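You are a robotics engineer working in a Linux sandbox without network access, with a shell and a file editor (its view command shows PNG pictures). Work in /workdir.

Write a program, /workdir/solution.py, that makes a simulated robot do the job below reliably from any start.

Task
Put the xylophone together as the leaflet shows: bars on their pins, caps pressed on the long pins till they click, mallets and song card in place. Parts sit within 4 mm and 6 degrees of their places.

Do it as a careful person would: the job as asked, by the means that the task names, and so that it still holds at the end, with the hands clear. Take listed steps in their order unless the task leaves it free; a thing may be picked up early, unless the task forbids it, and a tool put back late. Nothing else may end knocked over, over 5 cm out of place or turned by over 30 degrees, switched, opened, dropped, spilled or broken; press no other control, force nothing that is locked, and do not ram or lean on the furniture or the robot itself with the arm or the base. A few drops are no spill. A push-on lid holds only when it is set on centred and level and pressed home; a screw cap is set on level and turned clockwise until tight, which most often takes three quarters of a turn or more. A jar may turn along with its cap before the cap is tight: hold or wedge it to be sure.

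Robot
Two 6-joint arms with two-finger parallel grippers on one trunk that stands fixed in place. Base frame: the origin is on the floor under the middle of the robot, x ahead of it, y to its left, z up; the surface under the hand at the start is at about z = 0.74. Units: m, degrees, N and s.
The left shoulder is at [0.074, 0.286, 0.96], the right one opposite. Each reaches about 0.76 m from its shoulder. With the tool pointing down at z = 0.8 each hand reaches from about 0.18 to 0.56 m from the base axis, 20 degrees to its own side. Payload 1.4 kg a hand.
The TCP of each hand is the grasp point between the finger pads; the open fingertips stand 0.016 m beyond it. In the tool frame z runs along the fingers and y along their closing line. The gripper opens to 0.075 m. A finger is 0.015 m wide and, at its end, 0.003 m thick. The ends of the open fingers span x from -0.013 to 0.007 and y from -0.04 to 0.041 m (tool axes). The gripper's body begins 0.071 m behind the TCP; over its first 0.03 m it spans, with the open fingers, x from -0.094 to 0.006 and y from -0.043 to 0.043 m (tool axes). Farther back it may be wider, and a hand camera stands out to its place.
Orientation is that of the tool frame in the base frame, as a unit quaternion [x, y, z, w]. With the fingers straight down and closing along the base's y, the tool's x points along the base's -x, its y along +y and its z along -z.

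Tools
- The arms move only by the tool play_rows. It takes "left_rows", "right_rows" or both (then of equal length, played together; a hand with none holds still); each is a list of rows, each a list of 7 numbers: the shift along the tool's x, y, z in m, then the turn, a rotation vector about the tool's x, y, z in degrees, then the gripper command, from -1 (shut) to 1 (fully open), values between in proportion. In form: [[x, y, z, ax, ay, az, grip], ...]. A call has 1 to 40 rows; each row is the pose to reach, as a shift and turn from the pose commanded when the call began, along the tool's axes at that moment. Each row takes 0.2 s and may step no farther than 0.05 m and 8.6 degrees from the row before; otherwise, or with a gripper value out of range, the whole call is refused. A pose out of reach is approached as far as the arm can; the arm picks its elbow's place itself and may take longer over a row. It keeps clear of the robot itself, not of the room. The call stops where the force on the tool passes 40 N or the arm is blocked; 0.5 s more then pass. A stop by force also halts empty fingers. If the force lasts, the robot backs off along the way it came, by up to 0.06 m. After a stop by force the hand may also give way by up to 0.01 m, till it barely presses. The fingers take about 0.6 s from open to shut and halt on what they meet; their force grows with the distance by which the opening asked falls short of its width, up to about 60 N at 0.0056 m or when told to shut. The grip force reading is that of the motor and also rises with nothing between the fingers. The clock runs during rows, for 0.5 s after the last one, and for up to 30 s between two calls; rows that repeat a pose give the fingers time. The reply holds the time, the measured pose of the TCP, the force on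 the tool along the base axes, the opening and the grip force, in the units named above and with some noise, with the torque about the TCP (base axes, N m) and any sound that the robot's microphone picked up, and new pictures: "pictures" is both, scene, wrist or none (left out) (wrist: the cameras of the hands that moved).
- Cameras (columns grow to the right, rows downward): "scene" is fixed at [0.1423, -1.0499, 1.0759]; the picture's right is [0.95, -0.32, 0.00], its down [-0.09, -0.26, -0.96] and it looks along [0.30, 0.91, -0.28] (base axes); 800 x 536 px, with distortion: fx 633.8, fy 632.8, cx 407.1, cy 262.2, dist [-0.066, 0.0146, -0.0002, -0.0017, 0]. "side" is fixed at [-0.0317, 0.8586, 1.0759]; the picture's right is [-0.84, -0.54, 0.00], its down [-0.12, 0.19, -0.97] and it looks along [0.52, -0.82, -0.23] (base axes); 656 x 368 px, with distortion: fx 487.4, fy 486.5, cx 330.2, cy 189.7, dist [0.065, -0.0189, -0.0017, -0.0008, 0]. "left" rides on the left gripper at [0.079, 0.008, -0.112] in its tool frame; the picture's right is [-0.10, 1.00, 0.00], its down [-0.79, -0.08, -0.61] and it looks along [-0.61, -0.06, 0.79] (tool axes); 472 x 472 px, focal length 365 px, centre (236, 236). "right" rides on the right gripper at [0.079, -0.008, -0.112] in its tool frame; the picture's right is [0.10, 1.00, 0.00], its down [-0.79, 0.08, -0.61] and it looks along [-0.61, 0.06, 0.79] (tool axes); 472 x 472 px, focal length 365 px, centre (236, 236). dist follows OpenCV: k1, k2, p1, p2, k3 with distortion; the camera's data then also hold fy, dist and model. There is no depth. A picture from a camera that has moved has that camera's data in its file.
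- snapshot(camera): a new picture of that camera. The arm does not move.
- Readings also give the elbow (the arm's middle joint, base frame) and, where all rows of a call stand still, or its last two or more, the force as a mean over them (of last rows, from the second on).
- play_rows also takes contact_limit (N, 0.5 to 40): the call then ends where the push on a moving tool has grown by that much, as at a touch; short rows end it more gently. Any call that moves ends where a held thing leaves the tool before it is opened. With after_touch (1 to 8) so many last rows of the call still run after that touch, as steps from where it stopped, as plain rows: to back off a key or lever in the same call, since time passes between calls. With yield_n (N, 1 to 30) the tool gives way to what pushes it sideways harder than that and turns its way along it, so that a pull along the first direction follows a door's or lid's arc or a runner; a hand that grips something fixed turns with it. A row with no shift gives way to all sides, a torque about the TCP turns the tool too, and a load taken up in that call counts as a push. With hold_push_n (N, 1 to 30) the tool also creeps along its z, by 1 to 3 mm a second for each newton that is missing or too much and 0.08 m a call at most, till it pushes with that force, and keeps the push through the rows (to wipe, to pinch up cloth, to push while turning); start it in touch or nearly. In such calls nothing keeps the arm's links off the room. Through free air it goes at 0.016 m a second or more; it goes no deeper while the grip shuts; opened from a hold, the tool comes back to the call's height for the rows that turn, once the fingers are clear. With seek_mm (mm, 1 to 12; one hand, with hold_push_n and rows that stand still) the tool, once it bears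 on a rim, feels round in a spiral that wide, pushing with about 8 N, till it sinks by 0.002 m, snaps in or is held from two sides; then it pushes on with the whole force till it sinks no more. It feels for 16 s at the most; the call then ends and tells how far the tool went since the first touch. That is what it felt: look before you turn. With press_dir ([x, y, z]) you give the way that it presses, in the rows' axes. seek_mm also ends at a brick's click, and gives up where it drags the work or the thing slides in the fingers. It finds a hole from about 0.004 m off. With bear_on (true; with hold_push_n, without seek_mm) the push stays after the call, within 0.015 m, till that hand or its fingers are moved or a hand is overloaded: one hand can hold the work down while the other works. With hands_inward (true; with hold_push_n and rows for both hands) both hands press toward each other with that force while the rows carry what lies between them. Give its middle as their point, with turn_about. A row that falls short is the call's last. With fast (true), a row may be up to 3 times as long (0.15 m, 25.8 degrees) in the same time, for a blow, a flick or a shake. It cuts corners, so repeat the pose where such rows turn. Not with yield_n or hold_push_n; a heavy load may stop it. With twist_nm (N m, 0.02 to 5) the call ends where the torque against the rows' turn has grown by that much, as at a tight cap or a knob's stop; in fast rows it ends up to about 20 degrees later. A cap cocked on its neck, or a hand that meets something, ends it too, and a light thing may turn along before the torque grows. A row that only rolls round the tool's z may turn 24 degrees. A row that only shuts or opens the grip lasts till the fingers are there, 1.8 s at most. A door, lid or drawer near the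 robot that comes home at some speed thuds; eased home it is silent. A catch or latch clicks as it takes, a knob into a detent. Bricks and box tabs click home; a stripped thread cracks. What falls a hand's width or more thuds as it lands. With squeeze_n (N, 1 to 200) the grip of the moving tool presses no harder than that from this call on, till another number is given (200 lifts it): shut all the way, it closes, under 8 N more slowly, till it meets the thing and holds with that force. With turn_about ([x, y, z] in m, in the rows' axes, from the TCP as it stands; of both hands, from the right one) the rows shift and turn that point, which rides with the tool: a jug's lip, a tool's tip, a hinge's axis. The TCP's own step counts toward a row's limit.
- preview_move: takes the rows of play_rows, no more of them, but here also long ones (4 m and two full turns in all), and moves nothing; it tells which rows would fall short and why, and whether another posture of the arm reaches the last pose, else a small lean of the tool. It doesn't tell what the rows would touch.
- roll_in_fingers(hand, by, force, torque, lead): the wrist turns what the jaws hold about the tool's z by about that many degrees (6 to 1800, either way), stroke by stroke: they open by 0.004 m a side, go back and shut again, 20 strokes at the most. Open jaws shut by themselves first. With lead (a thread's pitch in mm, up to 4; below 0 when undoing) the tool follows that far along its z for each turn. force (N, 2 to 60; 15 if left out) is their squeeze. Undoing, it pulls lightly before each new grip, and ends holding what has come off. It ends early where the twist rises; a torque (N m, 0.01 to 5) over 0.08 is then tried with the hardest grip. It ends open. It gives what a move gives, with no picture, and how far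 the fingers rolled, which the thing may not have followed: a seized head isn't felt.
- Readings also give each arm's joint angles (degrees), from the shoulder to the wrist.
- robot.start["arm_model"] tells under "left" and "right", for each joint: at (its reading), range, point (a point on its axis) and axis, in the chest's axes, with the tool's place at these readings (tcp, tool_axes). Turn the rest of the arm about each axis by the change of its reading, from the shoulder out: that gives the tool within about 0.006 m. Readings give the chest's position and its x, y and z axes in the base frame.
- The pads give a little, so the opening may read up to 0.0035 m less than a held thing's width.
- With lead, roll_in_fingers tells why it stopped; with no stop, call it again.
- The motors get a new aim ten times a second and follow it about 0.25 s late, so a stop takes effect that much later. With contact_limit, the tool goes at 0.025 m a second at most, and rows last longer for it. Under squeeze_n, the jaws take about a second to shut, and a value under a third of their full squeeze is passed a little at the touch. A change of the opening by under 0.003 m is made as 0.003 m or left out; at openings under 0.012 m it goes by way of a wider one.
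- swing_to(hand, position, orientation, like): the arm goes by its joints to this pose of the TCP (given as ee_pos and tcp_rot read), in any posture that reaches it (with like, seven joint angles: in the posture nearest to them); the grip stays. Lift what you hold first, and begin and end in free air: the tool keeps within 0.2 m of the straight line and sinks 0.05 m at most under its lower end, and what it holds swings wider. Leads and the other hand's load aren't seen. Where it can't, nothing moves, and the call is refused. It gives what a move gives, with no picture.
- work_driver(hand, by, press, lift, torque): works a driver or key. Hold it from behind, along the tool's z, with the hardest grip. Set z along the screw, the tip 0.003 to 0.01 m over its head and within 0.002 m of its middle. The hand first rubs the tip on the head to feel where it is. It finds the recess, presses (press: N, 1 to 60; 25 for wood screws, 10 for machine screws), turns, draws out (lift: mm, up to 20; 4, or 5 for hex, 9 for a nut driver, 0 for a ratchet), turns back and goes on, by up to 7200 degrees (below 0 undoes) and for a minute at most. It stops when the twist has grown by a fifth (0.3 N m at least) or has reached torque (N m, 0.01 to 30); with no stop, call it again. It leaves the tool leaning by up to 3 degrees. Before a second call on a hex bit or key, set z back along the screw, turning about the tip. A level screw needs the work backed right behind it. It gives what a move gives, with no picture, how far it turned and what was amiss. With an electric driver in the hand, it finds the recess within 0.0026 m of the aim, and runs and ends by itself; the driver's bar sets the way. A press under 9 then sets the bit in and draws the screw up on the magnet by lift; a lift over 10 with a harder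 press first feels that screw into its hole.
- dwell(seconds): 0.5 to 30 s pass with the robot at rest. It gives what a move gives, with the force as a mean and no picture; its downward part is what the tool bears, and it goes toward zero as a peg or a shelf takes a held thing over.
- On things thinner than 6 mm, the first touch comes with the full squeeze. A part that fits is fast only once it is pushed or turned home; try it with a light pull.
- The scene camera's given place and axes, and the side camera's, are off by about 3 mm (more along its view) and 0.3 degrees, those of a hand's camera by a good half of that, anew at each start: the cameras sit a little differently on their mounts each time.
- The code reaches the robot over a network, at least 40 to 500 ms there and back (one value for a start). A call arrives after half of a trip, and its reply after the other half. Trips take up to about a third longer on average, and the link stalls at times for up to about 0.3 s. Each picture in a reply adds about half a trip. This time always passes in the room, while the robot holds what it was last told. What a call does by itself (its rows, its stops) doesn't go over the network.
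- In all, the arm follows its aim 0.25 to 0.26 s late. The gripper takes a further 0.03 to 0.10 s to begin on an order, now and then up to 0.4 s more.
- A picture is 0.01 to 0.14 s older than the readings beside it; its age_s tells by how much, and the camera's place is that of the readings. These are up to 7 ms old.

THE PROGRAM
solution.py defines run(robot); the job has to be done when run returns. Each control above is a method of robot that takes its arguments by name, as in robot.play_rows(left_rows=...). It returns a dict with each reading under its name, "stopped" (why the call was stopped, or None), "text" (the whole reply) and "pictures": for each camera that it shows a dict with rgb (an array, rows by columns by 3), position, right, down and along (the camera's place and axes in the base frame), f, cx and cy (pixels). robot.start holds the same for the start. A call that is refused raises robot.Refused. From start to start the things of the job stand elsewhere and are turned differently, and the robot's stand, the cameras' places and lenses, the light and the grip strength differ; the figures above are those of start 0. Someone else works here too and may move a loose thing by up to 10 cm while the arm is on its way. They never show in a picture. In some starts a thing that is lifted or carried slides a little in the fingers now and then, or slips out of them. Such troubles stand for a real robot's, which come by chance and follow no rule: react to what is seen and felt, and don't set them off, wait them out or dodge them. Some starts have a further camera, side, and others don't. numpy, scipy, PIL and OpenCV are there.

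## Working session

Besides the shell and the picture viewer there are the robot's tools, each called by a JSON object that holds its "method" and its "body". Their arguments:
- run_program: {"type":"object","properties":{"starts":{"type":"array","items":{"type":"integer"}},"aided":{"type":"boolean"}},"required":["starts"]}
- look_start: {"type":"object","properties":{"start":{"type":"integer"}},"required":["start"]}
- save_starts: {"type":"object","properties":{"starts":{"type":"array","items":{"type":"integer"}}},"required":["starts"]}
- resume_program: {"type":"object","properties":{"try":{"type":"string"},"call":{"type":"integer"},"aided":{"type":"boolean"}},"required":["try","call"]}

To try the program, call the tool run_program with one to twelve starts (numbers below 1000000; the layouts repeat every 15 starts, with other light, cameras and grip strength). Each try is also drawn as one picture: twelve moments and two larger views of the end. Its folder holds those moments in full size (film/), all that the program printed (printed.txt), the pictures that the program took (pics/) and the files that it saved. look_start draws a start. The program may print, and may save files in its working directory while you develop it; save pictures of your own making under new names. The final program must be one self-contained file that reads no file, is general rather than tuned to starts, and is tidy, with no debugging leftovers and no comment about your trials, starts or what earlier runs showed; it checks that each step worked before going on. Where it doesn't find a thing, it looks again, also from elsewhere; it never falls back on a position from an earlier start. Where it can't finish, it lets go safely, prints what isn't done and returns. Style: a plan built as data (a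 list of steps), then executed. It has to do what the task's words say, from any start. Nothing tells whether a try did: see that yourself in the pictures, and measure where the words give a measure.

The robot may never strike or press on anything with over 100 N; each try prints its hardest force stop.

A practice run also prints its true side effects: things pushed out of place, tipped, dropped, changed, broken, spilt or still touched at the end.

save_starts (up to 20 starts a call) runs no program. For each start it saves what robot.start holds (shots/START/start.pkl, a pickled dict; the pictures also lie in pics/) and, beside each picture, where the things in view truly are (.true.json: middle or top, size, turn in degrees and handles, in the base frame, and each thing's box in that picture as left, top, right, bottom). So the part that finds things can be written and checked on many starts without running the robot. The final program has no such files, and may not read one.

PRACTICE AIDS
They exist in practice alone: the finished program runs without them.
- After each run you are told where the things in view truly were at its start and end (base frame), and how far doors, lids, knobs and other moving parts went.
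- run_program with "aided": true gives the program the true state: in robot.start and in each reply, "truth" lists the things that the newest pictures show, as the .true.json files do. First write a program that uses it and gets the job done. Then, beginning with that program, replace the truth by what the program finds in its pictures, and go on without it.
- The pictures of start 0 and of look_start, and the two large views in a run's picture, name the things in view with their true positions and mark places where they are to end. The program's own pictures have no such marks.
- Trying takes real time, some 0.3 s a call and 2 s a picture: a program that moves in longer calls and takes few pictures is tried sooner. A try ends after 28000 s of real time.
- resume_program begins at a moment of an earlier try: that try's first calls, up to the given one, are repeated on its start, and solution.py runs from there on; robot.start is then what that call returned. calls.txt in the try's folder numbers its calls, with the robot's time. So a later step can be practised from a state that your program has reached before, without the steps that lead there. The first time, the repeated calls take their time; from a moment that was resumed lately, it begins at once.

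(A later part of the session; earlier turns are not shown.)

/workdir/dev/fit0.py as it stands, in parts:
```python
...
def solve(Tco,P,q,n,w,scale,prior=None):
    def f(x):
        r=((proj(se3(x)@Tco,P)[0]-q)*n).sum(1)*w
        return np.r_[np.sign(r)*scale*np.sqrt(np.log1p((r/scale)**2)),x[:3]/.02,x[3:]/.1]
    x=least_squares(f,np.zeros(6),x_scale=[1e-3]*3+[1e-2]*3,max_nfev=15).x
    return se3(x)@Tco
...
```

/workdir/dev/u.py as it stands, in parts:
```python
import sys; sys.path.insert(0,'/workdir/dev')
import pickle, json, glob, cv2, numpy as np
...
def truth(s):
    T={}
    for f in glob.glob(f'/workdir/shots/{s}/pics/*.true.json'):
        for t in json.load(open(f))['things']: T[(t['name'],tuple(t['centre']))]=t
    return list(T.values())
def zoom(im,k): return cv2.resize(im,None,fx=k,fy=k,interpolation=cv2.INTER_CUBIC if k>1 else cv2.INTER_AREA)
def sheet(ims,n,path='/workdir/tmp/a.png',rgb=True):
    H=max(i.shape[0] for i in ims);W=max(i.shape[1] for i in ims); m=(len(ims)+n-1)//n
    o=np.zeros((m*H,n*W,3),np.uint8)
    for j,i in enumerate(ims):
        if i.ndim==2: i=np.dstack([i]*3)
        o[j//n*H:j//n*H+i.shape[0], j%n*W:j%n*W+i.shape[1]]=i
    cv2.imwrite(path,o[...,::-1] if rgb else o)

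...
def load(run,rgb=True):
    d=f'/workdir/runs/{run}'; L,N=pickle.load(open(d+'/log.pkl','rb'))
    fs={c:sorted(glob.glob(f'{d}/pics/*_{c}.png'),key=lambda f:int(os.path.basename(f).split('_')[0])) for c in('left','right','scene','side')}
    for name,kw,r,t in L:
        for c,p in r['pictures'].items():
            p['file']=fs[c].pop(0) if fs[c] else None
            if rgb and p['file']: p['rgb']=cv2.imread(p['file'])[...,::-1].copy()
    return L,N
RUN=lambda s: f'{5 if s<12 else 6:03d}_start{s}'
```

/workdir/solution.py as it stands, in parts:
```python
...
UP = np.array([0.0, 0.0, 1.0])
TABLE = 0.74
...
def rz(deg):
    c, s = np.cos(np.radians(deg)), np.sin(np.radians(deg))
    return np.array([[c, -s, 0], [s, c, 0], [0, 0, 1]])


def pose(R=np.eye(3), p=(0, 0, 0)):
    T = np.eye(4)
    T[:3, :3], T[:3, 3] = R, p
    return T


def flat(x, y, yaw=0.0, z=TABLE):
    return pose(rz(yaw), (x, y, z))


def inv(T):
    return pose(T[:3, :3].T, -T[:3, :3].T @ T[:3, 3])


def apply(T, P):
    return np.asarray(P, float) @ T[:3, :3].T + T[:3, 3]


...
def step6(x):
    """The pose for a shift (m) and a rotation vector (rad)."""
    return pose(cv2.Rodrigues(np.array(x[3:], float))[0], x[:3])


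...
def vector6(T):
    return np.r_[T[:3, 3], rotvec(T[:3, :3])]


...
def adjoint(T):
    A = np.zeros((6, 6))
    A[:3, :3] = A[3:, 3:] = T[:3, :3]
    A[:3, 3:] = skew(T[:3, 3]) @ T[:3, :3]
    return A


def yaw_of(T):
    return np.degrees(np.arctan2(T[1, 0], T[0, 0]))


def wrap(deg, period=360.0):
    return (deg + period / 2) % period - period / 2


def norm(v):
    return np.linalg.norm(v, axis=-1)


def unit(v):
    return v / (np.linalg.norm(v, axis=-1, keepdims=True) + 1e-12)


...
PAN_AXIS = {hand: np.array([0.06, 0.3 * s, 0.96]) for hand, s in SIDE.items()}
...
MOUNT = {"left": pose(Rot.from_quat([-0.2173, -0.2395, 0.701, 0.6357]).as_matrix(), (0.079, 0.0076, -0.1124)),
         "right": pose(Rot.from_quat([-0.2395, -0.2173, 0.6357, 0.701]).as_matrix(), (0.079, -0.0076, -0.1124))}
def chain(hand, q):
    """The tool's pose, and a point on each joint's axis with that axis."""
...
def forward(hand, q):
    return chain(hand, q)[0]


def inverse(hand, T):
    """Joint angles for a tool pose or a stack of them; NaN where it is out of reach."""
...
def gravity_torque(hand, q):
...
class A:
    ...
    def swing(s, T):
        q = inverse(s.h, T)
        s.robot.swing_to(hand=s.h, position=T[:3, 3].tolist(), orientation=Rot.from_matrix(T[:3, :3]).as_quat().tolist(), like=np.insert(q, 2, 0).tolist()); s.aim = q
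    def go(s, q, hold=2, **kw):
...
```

View /workdir/tmp/a.png

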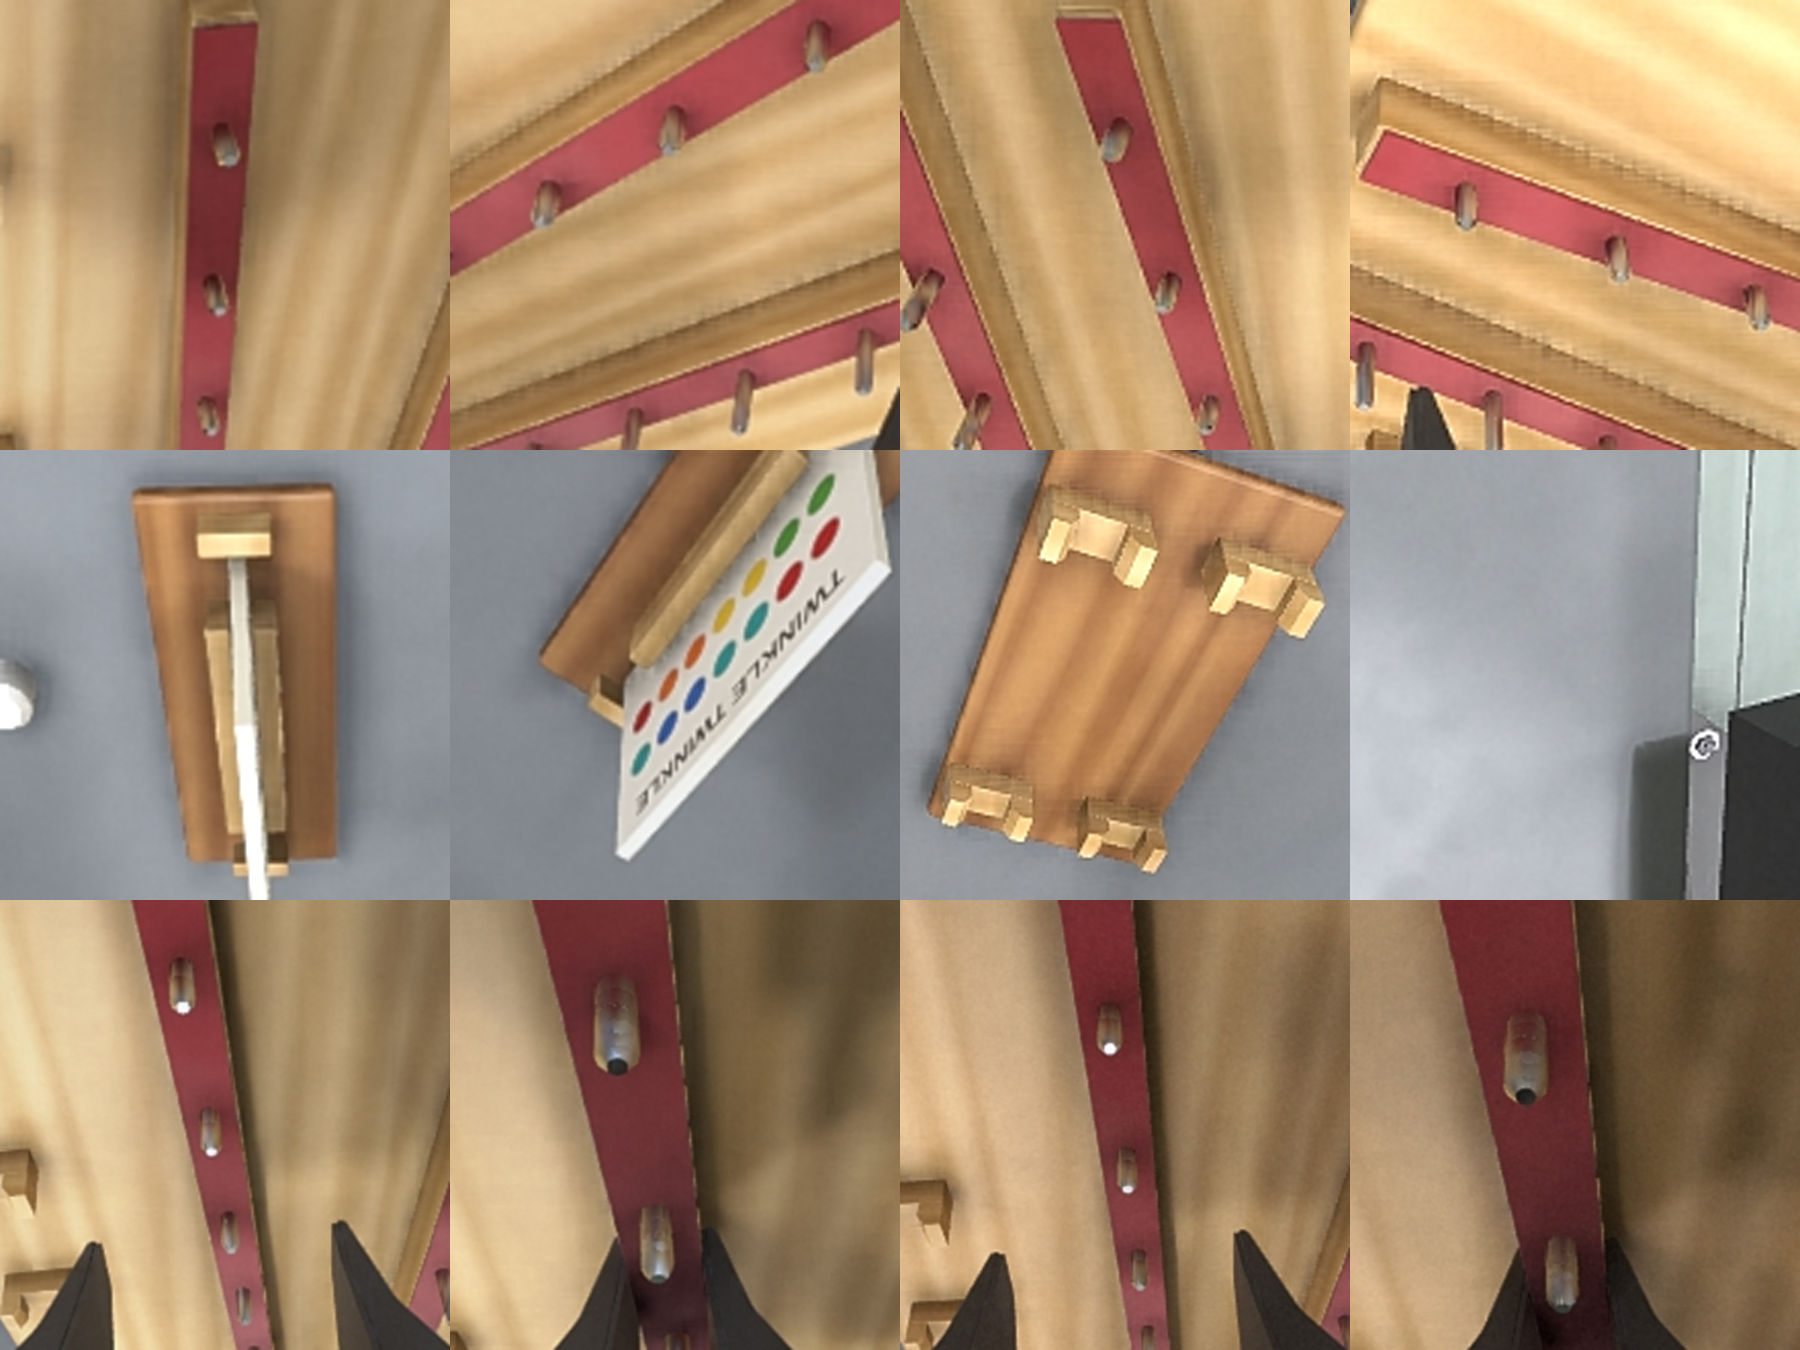

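```bash
cd /workdir
cat > dev/b_things.py <<'E'

# ----------------------------------------------------------------------------- the things and their shapes

COLOURS = ["red", "orange", "yellow", "green", "teal", "blue", "purple", "pink"]
BAR_WIDTH, BAR_HEIGHT = 0.024, 0.011
CAP_RADIUS, CAP_HEIGHT = 0.0075, 0.014
BALL_RADIUS, HANDLE_RADIUS, HANDLE_END = 0.0105, 0.0055, -0.1435
CARD_HALF = np.array([0.05, 0.002, 0.035])
FELT_TOP, SHORT_PIN_TOP, LONG_PIN_TOP = 0.033, 0.0438, 0.0522
BARS_V, CRADLES_U, CRADLES_V, CRADLE_FLOOR = 0.015, (-0.126, -0.03, 0.03, 0.126), -0.093, 0.019
SLOT = np.array([0.0805, 0.104, 0.010])


def bar_length(i):
    return 0.150 - 0.007 * i


def pin_place(i, long):
    """Where pin i stands on the frame. The frame's x runs from the red bar to the pink one."""
    return np.array([-0.14 + 0.04 * i, BARS_V + (0.28 if long else -0.28) * bar_length(i),
                     LONG_PIN_TOP if long else SHORT_PIN_TOP])


class Box:
    def __init__(self, centre, half, yaw=0.0):
        self.T, self.half = pose(rz(yaw), centre), np.array(half, float)
        self.corners = apply(self.T, self.half * [(x, y, z) for x in (-1, 1) for y in (-1, 1) for z in (-1, 1)])

    def distance(self, points):
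        """Signed distance of points, which are given in the axes of the box's thing."""
        d = np.abs((points - self.T[:3, 3]) @ self.T[:3, :3]) - self.half
        return norm(np.maximum(d, 0)) + np.minimum(d.max(-1), 0)


class BoxOutline:
    """Points on a box's edges. Called with an eye, it gives those on the outline, their run and their outward way."""

    def __init__(self, material, box, spacing=0.003):
        self.material, rows = material, []
        R = box.T[:3, :3].T
        for a in range(3):
            n = max(2, int(2 * box.half[a] / spacing))
            for t in (np.arange(n) * 2 + 1) / n - 1:
                for b in (-R[a - 1], R[a - 1]):
                    for c in (-R[a - 2], R[a - 2]):
                        point = box.T[:3, 3] + t * box.half[a] * R[a] + b * box.half[a - 1] + c * box.half[a - 2]
                        rows.append((point, R[a], b, c))
        self.rows = np.array(rows)

    def __call__(self, eye):
        point, run, b, c = self.rows.transpose(1, 0, 2)
        on = ((eye - point) * b).sum(1) * ((eye - point) * c).sum(1) < 0
        return point[on], run[on], (b + c)[on]


class LoopOutline:
    """The rim of a level face, from its corners in counter-clockwise order."""

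    def __init__(self, material, corners, spacing=0.003):
        self.material, rows = material, []
        for a, b in zip(corners, np.roll(corners, -1, 0)):
            n = max(1, int(norm(b - a) / spacing))
            rows += [(a + (b - a) * (k + 0.5) / n, unit(b - a), np.cross(unit(b - a), UP)) for k in range(n)]
        self.rows = np.array(rows).transpose(1, 0, 2)

    def __call__(self, eye):
        return self.rows


class BallOutline:
    def __init__(self, material, radius):
        self.material, self.radius = material, radius

    def __call__(self, eye):
        a = unit(np.cross(eye, (0.6, 0.8, 0.01)))
        b = np.cross(unit(eye), a)
        turn = np.linspace(0, 2 * np.pi, 24, endpoint=False)[:, None]
        out = np.cos(turn) * a + np.sin(turn) * b
        return self.radius * out, np.cross(unit(eye), out), out


class RodOutline:
    """Both sides and the far end of a rod along x."""

    def __init__(self, material, radius, start, end):
        self.material, self.radius, self.end = material, radius, end
        self.axis = np.outer(np.linspace(start, end + 0.004, 28), (1, 0, 0))

    def __call__(self, eye):
        x = np.array([1.0, 0, 0])
        side = unit(np.cross(eye, x))
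        rim = np.cross(x, side) * np.sign(eye[0] - self.end) * self.radius + self.end * x
        n = len(self.axis)
        return (np.r_[self.axis + self.radius * side, self.axis - self.radius * side,
                      rim + np.outer((-0.001, 0, 0.001), side)],
                np.array([x] * 2 * n + [side] * 3), np.array([side] * n + [-side] * n + [-x] * 3))


def ring(radius, z, n=24):
    turn = np.linspace(0, 2 * np.pi, n, endpoint=False)
    return np.c_[radius * np.cos(turn), radius * np.sin(turn), np.full(n, z)]


class Thing:
    """Something on the table. T is its pose; boxes bound it; outlines are what a camera can follow."""

    def __init__(self, name, kind, boxes, outlines, index=0):
        self.name, self.kind, self.boxes, self.outlines, self.index = name, kind, boxes, outlines, index
        self.T = None
        self.seat = None


def make_bar(i):
    box = Box((0, 0, BAR_HEIGHT / 2), (bar_length(i) / 2, BAR_WIDTH / 2, BAR_HEIGHT / 2))
    return Thing(COLOURS[i] + " bar", "bar", [box], [BoxOutline(COLOURS[i], box)], i)


def make_cap(i):
    box = Box((0, 0, CAP_HEIGHT / 2), (CAP_RADIUS, CAP_RADIUS, CAP_HEIGHT / 2))
    return Thing(f"cap {i + 1}", "cap", [box], [LoopOutline("white", ring(CAP_RADIUS, CAP_HEIGHT))], i)


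def make_mallet(i):
    boxes = [Box((0, 0, 0), [BALL_RADIUS] * 3),
             Box((HANDLE_END / 2, 0, 0), (-HANDLE_END / 2, HANDLE_RADIUS, HANDLE_RADIUS))]
    outlines = [BallOutline("red", BALL_RADIUS), RodOutline("wood", HANDLE_RADIUS, -0.022, HANDLE_END)]
    return Thing(f"mallet {i + 1}", "mallet", boxes, outlines, i)


def make_card():
    box = Box((0, 0, CARD_HALF[2]), CARD_HALF)
    return Thing("song card", "card", [box], [BoxOutline("white", box)])


def slot_boxes(x, y, z):
    return [Box((x, y, z + 0.007), (0.035, 0.009, 0.007)), Box((x, y, z + 0.0045), (0.058, 0.009, 0.0045))]


def make_frame():
    board = Box((0, 0, 0.005), (0.175, 0.12, 0.005))
    boxes, outlines = [board] + slot_boxes(*SLOT), [BoxOutline("warm", board, 0.006)]
    for s in (-1, 1):
        rail = Box((0, BARS_V + s * 0.0352, 0.0215), (0.164, 0.007, 0.0115), -s * 2.805)
        boxes.append(rail)
        outlines.append(LoopOutline("felt", rail.corners[[1, 5, 7, 3]], 0.004))
        boxes += [Box(p * (1, 1, 0.5), (0.0025, 0.0025, p[2] / 2 + 0.002))
                  for p in (pin_place(i, s > 0) for i in range(8))]
    boxes += [Box((u, CRADLES_V, 0.019), (0.005, 0.0135, 0.010)) for u in CRADLES_U]
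    return Thing("frame", "frame", boxes, outlines)


def make_stand():
    base = Box((0, 0, 0.003), (0.0675, 0.025, 0.003))
    return Thing("card stand", "fixture", [base] + slot_boxes(0, 0, 0.006), [BoxOutline("warm", base)])


def make_rack():
    base = Box((0, 0, 0.003), (0.0575, 0.0425, 0.003))
    posts = [Box((x, 0, 0.013), (0.006, 0.037, 0.013)) for x in (-0.04, 0.04)]
    return Thing("mallet rack", "fixture", [base] + posts, [BoxOutline("warm", base)])


def make_leaflet():
    """It leans back from its foot, along its x."""
    boxes = [Box((0.1 + 0.025 * k, 0, 0.045 * k + 0.0225), (0.1, 0.225, 0.0225)) for k in range(6)]
    return Thing("leaflet", "fixture", boxes, [])

E
cat > dev/c_vision.py <<'E'

# ----------------------------------------------------------------------------- pictures

# Material: lowest and highest hue in degrees, and least saturation, with the table balanced to grey.
MATERIALS = {"red": (-8, 9, 0.42), "orange": (15, 30, 0.67), "yellow": (41, 63, 0.53), "green": (86, 120, 0.28),
             "teal": (163, 187, 0.27), "blue": (202, 229, 0.3), "purple": (252, 294, 0.22), "pink": (-42, -8, 0.19),
             "felt": (-12, 12, 0.3), "wood": (28, 62, 0.2), "warm": (14, 64, 0.24)}


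def ramp(x, low, high):
    return np.clip((x - low) / (high - low), 0, 1)


def hue_and_saturation(rgb):
    hsv = cv2.cvtColor(rgb, cv2.COLOR_RGB2HSV)
    return (hsv[..., 0] + 50) % 360 - 50, hsv[..., 1] * hsv[..., 2] / (hsv[..., 2] + 3)


def likeness(hue, saturation, material):
    low, high, least = MATERIALS[material]
    return ramp(np.minimum(hue - low, high - hue), -2, 2) * ramp(saturation, least - 0.04, least + 0.04)


def finger_hulls(opening):
    """Convex point sets, in the tool frame, that cover the fingers and the gripper's body."""
    hulls = []
    for s in (-1, 1):
        tip, middle, top = ([(x, s * (opening / 2 + y), z) for x in (back, 0.006) for y in (0, thick)]
                            for back, thick, z in ((-0.006, 0.003, 0.016), (-0.029, 0.008, -0.008), (-0.08, 0.029, -0.06)))
        hulls += [tip + middle, middle + top]
    return hulls + [[(x, y, z) for x in (-0.094, 0.007) for y in (-0.05, 0.05) for z in (-0.062, -0.11)]]


class Look:
    """One picture of a hand camera, with the joint angles that it was taken at."""

    def __init__(self, arm, picture, opening):
        self.arm, self.raw = arm, np.asarray(picture["rgb"])
        self.f, self.centre = picture["f"], np.array([picture["cx"], picture["cy"]]) - 0.3
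        self.size = np.array(self.raw.shape[1::-1])
        axes = Rot.from_matrix(np.array([picture[k] for k in ("right", "down", "along")]).T).as_matrix()
        self.q = inverse(arm.hand, pose(axes, picture["position"]) @ inv(MOUNT[arm.hand]))
        self.gripper = np.zeros(self.raw.shape[:2], np.uint8)
        for hull in finger_hulls(opening):
            self.paint(self.gripper, apply(inv(MOUNT[arm.hand]), hull))
        self.gripper[int(self.centre[1] + 0.42 * self.f):] = 1
        self.gripper = cv2.dilate(self.gripper, np.ones((13, 13), np.uint8))
        self.develop()

    def develop(self):
        """Applies the arm's present calibration."""
        self.camera = self.arm.camera(self.q)
        self.rgb = self.raw * self.arm.balance.astype(np.float32)

    def pixels(self, X):
        return X[..., :2] / np.maximum(X[..., 2:], 0.01) * self.f + self.centre

    def project(self, points):
        return self.pixels(apply(inv(self.camera), points))

    def on_plane(self, uv, z):
        rays = np.c_[(np.asarray(uv, float) - self.centre) / self.f, np.ones(len(uv))] @ self.camera[:3, :3].T
        return self.camera[:3, 3] + rays * (z - self.camera[2, 3]) / np.minimum(rays[:, 2:], -0.02)

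    def paint(self, mask, X):
        if X[:, 2].max() > 0.02:
            cv2.fillConvexPoly(mask, cv2.convexHull(np.round(self.pixels(X)).astype(np.int32)), 1)

    def covered(self, things):
        """The pixels that the gripper or these things hide."""
        mask = np.zeros_like(self.gripper)
        for thing in things:
            for box in thing.boxes:
                self.paint(mask, apply(inv(self.camera) @ thing.T, box.corners))
        return cv2.dilate(mask, np.ones((7, 7), np.uint8)) | self.gripper

    def clear(self, uv, mask, border=4):
        ok = (uv.min(-1) > border) & ((self.size - uv).min(-1) > border + 1)
        ok[ok] = mask[np.round(uv[ok][:, 1]).astype(int), np.round(uv[ok][:, 0]).astype(int)] == 0
        return ok

    def sample(self, uv, image=None):
        uv = uv.astype(np.float32)
        return cv2.remap(self.rgb if image is None else image, uv[..., 0], uv[..., 1], cv2.INTER_LINEAR,
                         borderMode=cv2.BORDER_REPLICATE)


def find_edges(look, uv, normal, reach, material, mask):
    """How far along each normal the material ends, in pixels; NaN where it shows no clean edge."""
    steps = np.arange(-reach - 3, reach + 4)
    line = uv[:, None] + steps[:, None] * normal[:, None]
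    along = normal[:, None, ::-1] * (1, -1)
    colour = (look.sample(line) + look.sample(line + along) + look.sample(line - along)) / 3
    hue, saturation = hue_and_saturation(colour)
    if material == "white":
        level = np.log(colour.min(-1) + 10)
        score = np.minimum(4 * (level[:, 1:-5] - level[:, 5:-1]), 1) * (saturation[:, 1:-5] < 0.22)
        score += 0.5 * (level[:, 2:-4] - level[:, 4:-2]) * (score > 0)
    else:
        like = likeness(hue, saturation, material)
        score = (like[:, :-6] + like[:, 1:-5] + like[:, 2:-4] - like[:, 4:-2] - like[:, 5:-1] - like[:, 6:]) / 3
    free = look.clear(line, mask, 1)
    score = score * (free[:, :-6] & free[:, 6:])
    best = np.argmax(score - 0.25 * np.abs(steps[3:-3]) / reach, 1)
    rows = np.arange(len(uv))
    window = colour[rows[:, None], best[:, None] + np.arange(7)]
    inside, outside = window[:, :2].mean(1), window[:, -2:].mean(1)
    if material == "white":
        slope = np.maximum(-np.diff(window.min(-1), axis=1), 0) ** 2
        offset = slope @ np.arange(-2.5, 3) / (slope.sum(1) + 1e-6)
    else:
        apart = inside - unit(outside) * (inside * unit(outside)).sum(1, keepdims=True)
        share = (window * apart[:, None]).sum(-1) / ((apart * apart).sum(1)[:, None] + 1e-6)
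        offset = np.clip(share[:, 1:-1], 0, 1).sum(1) - 2.5
    return np.where(score[rows, best] > 0.55, steps[3:-3][best] + offset, np.nan)


def find_pin_tips(look, uv, depth, reach):
    """The middles of the grey tips near these pixels; NaN where there is none."""
    found = np.full(uv.shape, np.nan)
    for k, (point, size) in enumerate(zip(uv, 0.0016 * look.f / depth)):
        half = int(reach + 3 * size)
        grid = point + np.stack(np.meshgrid(*[np.arange(-half, half + 1)] * 2), -1)
        saturation = hue_and_saturation(look.sample(grid))[1]
        grey = ramp(-saturation, -min(0.42, 0.8 * np.median(saturation)), -0.1)
        blob = cv2.GaussianBlur(grey, (0, 0), 0.8 * size) - cv2.GaussianBlur(grey, (0, 0), 2 * size)
        blob[norm(grid - point) > reach] = 0
        peak = np.unravel_index(blob.argmax(), blob.shape)
        weight = grey * np.exp(-(norm(grid - grid[peak]) / (2 * size)) ** 2)
        if blob[peak] > 0.12 and grey[norm(grid - grid[peak]) > 3 * size].mean() < 0.1:
            found[k] = (weight[..., None] * grid).sum((0, 1)) / weight.sum()
    return found


class Fit:
    """A thing as one picture shows it: its pose in the camera, how sure that is, and how much of it was seen."""

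    def __init__(self, look, thing, in_camera, information, seen, expected, pins):
        self.look, self.thing, self.in_camera, self.information = look, thing, in_camera, information
        self.seen, self.share, self.pins = seen, seen / max(expected, 1), pins
        self.T = look.camera @ in_camera


def match_outline(look, thing, Z, reach, mask, pins):
    """Model points, the pixels where they are found, and normals; also the counts of expected points and of pins."""
    eye, matches, expected = inv(Z)[:3, 3], [np.zeros((0, 8))], 0
    for outline in thing.outlines:
        points, run, out = outline(eye)
        uv = look.pixels(apply(Z, points))
        normal = unit(look.pixels(apply(Z, points + 1e-4 * run)) - uv)[:, ::-1] * (1, -1)
        normal *= np.sign(((look.pixels(apply(Z, points + 1e-4 * out)) - uv) * normal).sum(1, keepdims=True))
        ok = (apply(Z, points)[:, 2] > 0.04) & look.clear(uv + 3 * normal, mask) & look.clear(uv - 3 * normal, mask)
        if ok.any():
            offset = find_edges(look, uv[ok], normal[ok], reach, outline.material, mask)
            matches.append(np.c_[points[ok], uv[ok] + offset[:, None] * normal[ok], normal[ok], np.ones(ok.sum())])
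            expected += ok.sum()
    if len(pins) and reach <= 8:
        X = apply(Z, pins)
        ok = (X[:, 2] > 0.04) & (X[:, 2] < 0.36) & look.clear(look.pixels(X), mask, 8)
        tips = find_pin_tips(look, look.pixels(X[ok]), X[ok, 2], reach + 2)
        matches += [np.c_[pins[ok], tips, np.tile(normal + (0,), (len(tips), 1))] for normal in ((1, 0), (0, 1))]
    matches = np.concatenate(matches)
    return matches[np.isfinite(matches[:, 3])], expected


def fit_thing(look, thing, T, spread, reaches=(10, 5, 3), mask=None, pins=()):
    """Moves the pose T until the thing's outline lies on the picture's edges.

    spread is the covariance of T, or its six standard deviations, in the thing's own axes.
    """
    prior = np.linalg.inv(spread if np.ndim(spread) == 2 else np.diag(np.square(spread)))
    mask = look.gripper if mask is None else mask
    Z = start = inv(look.camera) @ T
    swell = 0.0
    for reach in reaches:
        matches, expected = match_outline(look, thing, Z, reach, mask, pins)
        if len(matches) < 8:
            return None
        points, target, normal, is_edge = matches[:, :3], matches[:, 3:5], matches[:, 5:7], matches[:, 7]
        for scale in np.geomspace(max(reach / 2, 1.0), max(reach / 8, 0.7), 5):
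            X = apply(Z, points)
            miss = ((look.pixels(X) - target) * normal).sum(1) + swell * is_edge
            slope = np.c_[normal, -(normal * X[:, :2]).sum(1) / X[:, 2]] * look.f / X[:, 2:] @ Z[:3, :3]
            J = np.c_[slope, np.cross(points, slope), is_edge]
            weight = np.where(is_edge, 1.0, 1.5) / (1 + (miss / (scale * (2 - is_edge))) ** 2) ** 2
            H = J.T @ (J * weight[:, None]) + np.diag([0] * 6 + [8.0])
            gradient = J.T @ (weight * miss) + np.r_[prior @ vector6(inv(start) @ Z), 8.0 * swell]
            move = -np.linalg.solve(H + np.pad(prior, (0, 1)), gradient)
            Z, swell = Z @ step6(move[:6]), swell + move[6]
    information = H[:6, :6] - np.outer(H[:6, 6], H[6, :6]) / H[6, 6]
    fit = Fit(look, thing, Z, information, int((np.abs(miss[is_edge > 0]) < 1.3).sum()), expected,
              int((np.abs(miss[is_edge == 0]) < 2.5).sum() // 2))
    fit.debug = (points, target, normal, is_edge, miss, swell)
    return fit


# ----------------------------------------------------------------------------- the table from above

CELL, GRID_ORIGIN, GRID_SHAPE = 0.003, np.array([0.15, -0.75]), (550, 250)
CELLS = GRID_ORIGIN + CELL * np.stack(np.meshgrid(np.arange(GRID_SHAPE[1]), np.arange(GRID_SHAPE[0])), -1)


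def from_above(look, image, height):
    """The picture laid onto a level plane, and how well it sees each cell."""
    C = inv(look.camera)
    to_camera = np.c_[C[:3, 0] * CELL, C[:3, 1] * CELL, apply(C, np.r_[GRID_ORIGIN, TABLE + height])]
    H = np.array([[look.f, 0, look.centre[0]], [0, look.f, look.centre[1]], [0, 0, 1]]) @ to_camera

    def warp(source):
        return cv2.warpPerspective(source, H, GRID_SHAPE[::-1], flags=cv2.INTER_LINEAR | cv2.WARP_INVERSE_MAP)

    rise = look.camera[2, 3] - TABLE - height
    distance = np.hypot(norm(CELLS - look.camera[:2, 3]), rise)
    ahead = (CELLS - look.camera[:2, 3]) @ look.camera[:2, 2] - rise * look.camera[2, 2] > 0.03
    weight = (warp(1.0 - look.gripper.astype(np.float32)) > 0.99) * ahead * (distance < 0.7) * rise / distance ** 4
    return warp(image.astype(np.float32)), weight


def evidence(looks, materials, height):
    """For each cell, how much it looks like one of the materials, from -1 to 1; 0 where nobody saw it."""
    total, weights = np.zeros(GRID_SHAPE), np.full(GRID_SHAPE, 0.2)
    for look in looks:
        hue, saturation = hue_and_saturation(look.rgb)
        like, weight = from_above(look, np.max([likeness(hue, saturation, m) for m in materials], 0), height)
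        total += weight * (2 * like - 1)
        weights += weight
    return (total / weights).astype(np.float32)


def footprint(thing, grow=0.0, T=None):
    """The cells under a thing."""
    mask = np.zeros(GRID_SHAPE, np.uint8)
    for box in thing.boxes:
        corners = apply(thing.T if T is None else T, Box(box.T[:3, 3], box.half + grow, yaw_of(box.T)).corners)
        cv2.fillConvexPoly(mask, cv2.convexHull(np.round((corners[:, :2] - GRID_ORIGIN) / CELL).astype(np.int32)), 1)
    return mask > 0


def search_shape(layers, angles, allowed=None, count=1):
    """Best level poses for a pattern. Each layer is an evidence map, a box in the pattern, a rim and a weight."""
    radius = int(max(norm(box.corners[:, :2]).max() + rim for _, box, rim, _ in layers) / CELL) + 1
    grid = CELL * np.stack(np.meshgrid(np.arange(-radius, radius + 1), np.arange(-radius, radius + 1), [0]), -1)[:, :, 0]
    best, best_angle = np.full(GRID_SHAPE, -9.0), np.zeros(GRID_SHAPE)
    for angle in angles:
        score = 0
        for layer, box, rim, weight in layers:
            local = (grid @ rz(angle) - box.T[:3, 3]) @ box.T[:3, :3]
            outside = (np.abs(local[..., :2]) - box.half[:2]).max(-1)
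            inner, band = ramp(outside, CELL / 2, -CELL / 2), 1.0 * ((outside > CELL / 2) & (outside < rim))
            kernel = inner / inner.sum() - band / max(band.sum(), 1)
            score = score + weight / 2 * cv2.filter2D(layer, -1, kernel, borderType=cv2.BORDER_CONSTANT)
        best_angle[score > best] = angle
        best = np.maximum(best, score)
    if allowed is not None:
        best[~allowed] = -9
    found = []
    for _ in range(count):
        cell = np.unravel_index(best.argmax(), GRID_SHAPE)
        found.append((best[cell], flat(*CELLS[cell], best_angle[cell])))
        best[norm(CELLS - CELLS[cell]) < 0.02] = -9
    return found


def cap_evidence(looks, height=CAP_HEIGHT):
    """For each cell, how much brighter a white disc there is than most of what lies around it."""
    total, weights = np.zeros(GRID_SHAPE), np.full(GRID_SHAPE, 0.2)
    around = np.round(ring(0.014, 0, 8)[:, :2] / CELL).astype(int)
    for look in looks:
        white, weight = from_above(look, cv2.GaussianBlur(look.rgb.min(-1), (0, 0), 1.0), height)
        saturation = from_above(look, hue_and_saturation(look.rgb)[1], height)[0]
        white = cv2.blur(white, (3, 3))
        rim = np.sort([np.roll(white, tuple(d), (0, 1)) for d in around], 0)[-3]
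        weight = weight * cv2.erode((weight > 0).astype(np.uint8), np.ones((5, 5), np.uint8))
        total += weight * np.clip(white / (rim + 1) - 1, 0, 0.4) * (cv2.blur(saturation, (3, 3)) < 0.15)
        weights += weight
    return total / weights


# ----------------------------------------------------------------------------- calibration

# What the readings of an arm leave out: joint offsets, its foot's pose, its camera's pose, and sag per N m.
ERROR_SPREAD = np.r_[np.radians([3.0] * 6), [0.01] * 3, np.radians([1.0] * 3), [0.002] * 3, np.radians([0.3] * 3),
                     np.radians([0.01, 0.15, 0.15, 1.0, 1.0, 1.0])]
VIEW_NOISE = np.diag(np.r_[[0.0005] * 3, np.radians([0.12] * 3)] ** 2)
LEVEL_MOVES = np.eye(6)[:, [0, 1, 5]]


class ArmModel:
    """Tells where an arm's tool and camera truly are for given readings."""

    def __init__(self, hand):
        self.hand, self.errors, self.balance = hand, np.zeros(len(ERROR_SPREAD)), np.ones(3)

    def bent(self, q):
        foot = pose(p=PAN_AXIS[self.hand])
        torque = gravity_torque(self.hand, q)
        return (foot @ step6(self.errors[6:12]) @ inv(foot), torque,
                q + np.degrees(self.errors[:6] + self.errors[18:] * torque))

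    def tool(self, q):
        foot, _, bent = self.bent(q)
        return foot @ forward(self.hand, bent)

    def camera(self, q):
        return self.tool(q) @ MOUNT[self.hand] @ step6(self.errors[12:18])

    def camera_slopes(self, q):
        """How the camera moves with each of the errors, as twists in the base frame."""
        foot, torque, bent = self.bent(q)
        _, points, axes = chain(self.hand, bent)
        joints = adjoint(foot) @ np.r_[np.cross(points, axes).T, axes.T]
        return np.c_[joints, adjoint(pose(p=PAN_AXIS[self.hand])), adjoint(self.camera(q)), joints * torque]

    def angles(self, T):
        """The readings at which the tool truly has the pose T."""
        foot, _, _ = self.bent(np.zeros(6))
        bent = q = inverse(self.hand, inv(foot) @ T)
        for _ in range(2):
            q = bent - np.degrees(self.errors[:6] + self.errors[18:] * gravity_torque(self.hand, q))
        return q


def fit_weight(fit):
    """A fit's information once the unsteadiness of the arm is allowed for."""
    A = adjoint(inv(fit.in_camera))
    return np.linalg.solve(np.eye(6) + fit.information @ A @ VIEW_NOISE @ A.T, fit.information)


def calibrate(arms, fits):
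    """Adjusts the arms' errors, and the poses of the things lying flat on the table, to agree with all fits."""
    things = list({fit.thing.name: fit.thing for fit in fits}.values())
    n = len(ERROR_SPREAD)
    size = n * len(arms) + 3 * len(things)
    weights = [fit_weight(fit) for fit in fits]
    for scale in (3000.0, 1000.0, 300.0, 100.0, 30.0, 30.0):
        prior = np.r_[np.tile(ERROR_SPREAD ** -2, len(arms)), np.ones(3 * len(things))]
        H = np.diag(prior)
        gradient = prior * np.r_[np.concatenate([arm.errors for arm in arms]), np.zeros(3 * len(things))]
        views = {look: (look.arm.camera(look.q), look.arm.camera_slopes(look.q)) for look in {f.look for f in fits}}
        for fit, weight in zip(fits, weights):
            camera, slopes = views[fit.look]
            miss = vector6(inv(camera @ fit.in_camera) @ fit.thing.T)
            J = np.zeros((6, size))
            J[:, n * arms.index(fit.look.arm):][:, :n] = -adjoint(inv(fit.thing.T)) @ slopes
            J[:, n * len(arms) + 3 * things.index(fit.thing):][:, :3] = LEVEL_MOVES
            fit.miss = miss @ weight @ miss
            weight = weight / (1 + fit.miss / scale)
            H += J.T @ weight @ J
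            gradient += J.T @ weight @ miss
        move = -np.linalg.solve(H, gradient)
        for k, arm in enumerate(arms):
            arm.errors = arm.errors + move[n * k:][:n]
        for k, thing in enumerate(things):
            thing.T = thing.T @ step6(LEVEL_MOVES @ move[n * len(arms) + 3 * k:][:3])


def balance_colours(arm, looks):
    """Finds the gains that make the table grey in this arm's camera."""
    greys = []
    for look in looks:
        uv = np.stack(np.meshgrid(*[np.arange(8, n - 8, 8) for n in look.size]), -1).reshape(-1, 2)
        where, rgb = look.on_plane(uv, TABLE), look.raw[uv[:, 1], uv[:, 0]] + 1.0
        ok = look.clear(uv, look.gripper) & (np.abs(where[:, :2] - (0.42, 0.1)) < (0.2, 0.5)).all(1)
        greys.append((rgb / rgb.mean(1, keepdims=True))[ok & (np.ptp(rgb, axis=1) < 0.25 * rgb.max(1))])
    arm.balance = 1 / np.median(np.concatenate(greys), 0)


def first_bar_fits(look, bars):
    """Fits of the bars that lie wholly in a picture, needing only a rough idea of where the camera is."""
    hue, saturation = hue_and_saturation(cv2.GaussianBlur(look.rgb, (0, 0), 1.0))
    edge = cv2.dilate(np.pad(look.gripper[3:-3, 3:-3], 3, constant_values=1), np.ones((3, 3), np.uint8)) > 0
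    fits = []
    for bar in bars:
        blobs = (likeness(hue, saturation, COLOURS[bar.index]) > 0.5).astype(np.uint8)
        count, labels, stats, _ = cv2.connectedComponentsWithStats(blobs)
        for k in range(1, count):
            if stats[k, cv2.CC_STAT_AREA] < 400 or edge[labels == k].any():
                continue
            points = look.on_plane(np.argwhere(labels == k)[:, ::-1], TABLE + BAR_HEIGHT / 2)
            (x, y), (a, b), angle = cv2.minAreaRect(points[:, :2].astype(np.float32))
            if 0.65 < max(a, b) / bar_length(bar.index) < 1.5 and min(a, b) < 0.06 and 0.1 < x < 0.95:
                T = flat(x, y, angle + 90 * (b > a))
                fit = fit_thing(look, bar, T, [0.04] * 3 + [0.08] * 3, (20, 10, 5, 3))
                if fit and fit.share > 0.75:
                    fits.append(fit)
    return fits

E
cat > dev/build.sh <<'E'
#!/bin/sh
# usage: build.sh [extra files] ; lib.py = everything but the logger
cd /workdir/dev; cat $(ls [a-h]_*.py) > lib.py; cat lib.py "$@" > ../solution.py
E
chmod +x dev/build.sh; dev/build.sh
cat >> dev/u.py <<'E'
def survey(s,run=None):
    import lib
    L,N=load(run or RUN(s)); arms={h:lib.ArmModel(h) for h in lib.SIDE}; looks=[]
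    for n,k,r,t in L[1:]:
        for h,p in r['pictures'].items():
            if h in arms: looks.append(lib.Look(arms[h],p,r[h+'_opening']))
    for a in arms.values(): lib.balance_colours(a,[l for l in looks if l.arm is a])
    for l in looks: l.develop()
    return arms,looks
def tru(s):
    import lib
    T={}; 
    for t in truth(s):
        c=t['centre']; n=t['name']
        if 'bar' in n: T[lib.COLOURS[round((.15-t['size'][1])/.007)]+' bar']=lib.flat(c[0],c[1],t['yaw']+90)
        elif 'frame' in n: T['frame']=lib.flat(c[0],c[1],t['yaw'])
        else: T.setdefault(n,[]).append(t)
    return T
def show(fits,k=1,im=None):
    import lib
    look=fits[0].look; o=zoom(np.clip(look.rgb,0,255).astype(np.uint8),k) if im is None else im
    for f in fits:
        P,tg,n,e,miss,sw=f.debug; uv=look.pixels(lib.apply(f.in_camera,P))
        for p,t,m,ee in zip(uv,tg,miss,e):
            c=lambda p:tuple(np.round(((p+.5)*k-.5)*16).astype(int).tolist())
            cv2.circle(o,c(t),14,(0,255,0) if abs(m)<1.3 else (255,0,255),-1,cv2.LINE_AA,4)
            cv2.circle(o,c(p),8,(0,0,255),-1,cv2.LINE_AA,4)
    return o
E
cat > tmp/t1.py <<'E'
import sys,time; sys.path.insert(0,'/workdir/dev')
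from u import *; from lib import *
res={}
for s in map(int,sys.argv[1:]):
    t0=time.time(); arms,looks=survey(s); A=list(arms.values()); TT=tru(s)
    bars=[make_bar(i) for i in range(8)]; frame=make_frame(); pins=np.array([pin_place(i,l) for i in range(8) for l in(0,1)])
    fits=[f for l in looks for f in first_bar_fits(l,bars[1:])]
    for b in bars:
        F=[f for f in fits if f.thing is b]
        if not F: continue
        P=np.array([f.T[:2,3] for f in F]); m=F[np.argmin(norm(P[:,None]-P).sum(1))]; b.T=flat(*m.T[:2,3],yaw_of(m.T))
        for f in F:
            if abs(wrap(yaw_of(f.T)-yaw_of(b.T)))>90:
                H=pose(rz(180)); f.in_camera=f.in_camera@H; f.information=adjoint(H).T@f.information@adjoint(H)
    calibrate(A,fits); [l.develop() for l in looks]
    def err(): return np.array([np.r_[(b.T-TT[b.name])[:2,3]*1000,wrap(yaw_of(b.T)-yaw_of(TT[b.name]),180)] if b.T is not None else [np.nan]*3 for b in bars+[frame]])
    print(s,'boot',[sum(f.look.arm is a for f in fits) for a in A],'miss',np.percentile([f.miss for f in fits],[50,100]).round(),'err',np.nanmax(abs(err()),0).round(1),round(time.time()-t0,1))
    felt=evidence(looks,['felt'],FELT_TOP); wood=evidence(looks,['warm','felt'],.008)
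    (sc,frame.T),=search_shape([(wood,frame.boxes[0],.015,.5)]+[(felt,b,.02,.25) for b in frame.boxes if abs(b.half[0]-.164)<1e-6],np.arange(0,360,4))
    off=~footprint(frame); scs=[sc]
    for b in bars:
        (sc,b.T),=search_shape([(evidence(looks,[COLOURS[b.index]],.008),b.boxes[0],.012,1)],np.arange(0,180,6),off); scs.append(sc)
    print('  scores',np.round(scs,2),'err',np.nanmax(abs(err()),0).round(1),round(time.time()-t0,1))
    for reaches,sp in(((14,7,4),[.01]*3+[.03]*3),((5,3),[.004]*3+[.015]*3),((4,3),[.004]*3+[.015]*3)):
        fits=[f for l in looks for t in bars+[frame] if norm(t.T[:3,3]-l.camera[:3,3])<.55 for f in [fit_thing(l,t,t.T,sp,reaches,pins=pins if t is frame else ())] if f and f.share>.5 and f.seen>20]
        calibrate(A,fits); [l.develop() for l in looks]
        print('  ',len(fits),'miss',np.percentile([f.miss for f in fits],[50,90,100]).round(),'err',np.nanmax(abs(err()),0).round(1),round(time.time()-t0,1))
    for a in A: e=a.errors; print('  ',np.degrees(e[:6]).round(1),(e[6:9]*1e3).round(),np.degrees(e[9:12]).round(1),(e[12:15]*1e3).round(1),np.degrees(e[15:18]).round(1),np.degrees(e[19:]).round(2))
    pickle.dump(({h:a.errors for h,a in arms.items()},{t.name:t.T for t in bars+[frame]},[(looks.index(f.look),f.thing.name,f.in_camera,f.information,f.debug,f.miss,f.share) for f in fits]),open(f'/workdir/tmp/c{s}.pkl','wb'))
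F={}
for f in fits: F.setdefault(f.look,[]).append(f)
sheet([show(v,1.3)[:480] for v in list(F.values())[6:15]],3)
E
python3 tmp/t1.py 0 6
```

```text
0 boot [9, 14] miss [  3. 676.] err [10.3 10.2  1.4] 1.3
  scores [0.74 0.75 0.84 0.8  0.84 0.67 0.82 0.75 0.65] err [11. 10.  5.] 9.7
   77 miss [ 4. 11. 24.] err [7.3 7.4 1.2] 10.7
   78 miss [ 3.  9. 23.] err [7.2 7.2 1.3] 11.4
   77 miss [ 3.  9. 24.] err [7.6 7.3 1.4] 12.1
   [ 0.5  1.1 -0.1 -0.9 -0.4  2.1] [-1.  2.  0.] [ 0.3 -0.9 -0.1] [2.  0.6 0.5] [-0.1  0.2 -0. ] [0.01 0.04 0.09 1.46 0.24]
   [-0.2  0.9 -0.2  1.   0.4 -0.5] [ 1. -2. -4.] [-0.1 -1.1 -0. ] [-0.1  0.6 -0.4] [-0.1 -0.  -0. ] [ 0.02  0.13 -0.08  0.95  0.17]
6 boot [9, 14] miss [     3. 247938.] err [ 350.3 1126.8    2.3] 1.4
  scores [0.74 0.72 0.38 0.79 0.76 0.93 0.72 0.65 0.7 ] err [5. 9. 9.] 9.6
   68 miss [ 6. 19. 33.] err [3.4 6.5 0.9] 10.5
   69 miss [ 4. 16. 25.] err [3.  6.3 0.9] 11.1
   69 miss [ 5. 17. 25.] err [3.  6.3 0.9] 11.8
   [ 0.3  0.6  0.4 -0.8  2.  -3. ] [ 0. -2.  2.] [-0.1 -1.2 -0. ] [ 0.2 -1.  -3.5] [ 0. -0.  0.] [0.04 0.1  0.35 1.78 1.  ]
   [ 0.6  1.8  1.9 -3.   1.1  0.6] [-0.  2. 11.] [-0.2 -1.6  0.1] [-0.5 -1.4 -4.3] [-0.2 -0.1 -0.1] [-0.    0.06  0.37  1.41 -0.01]
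```

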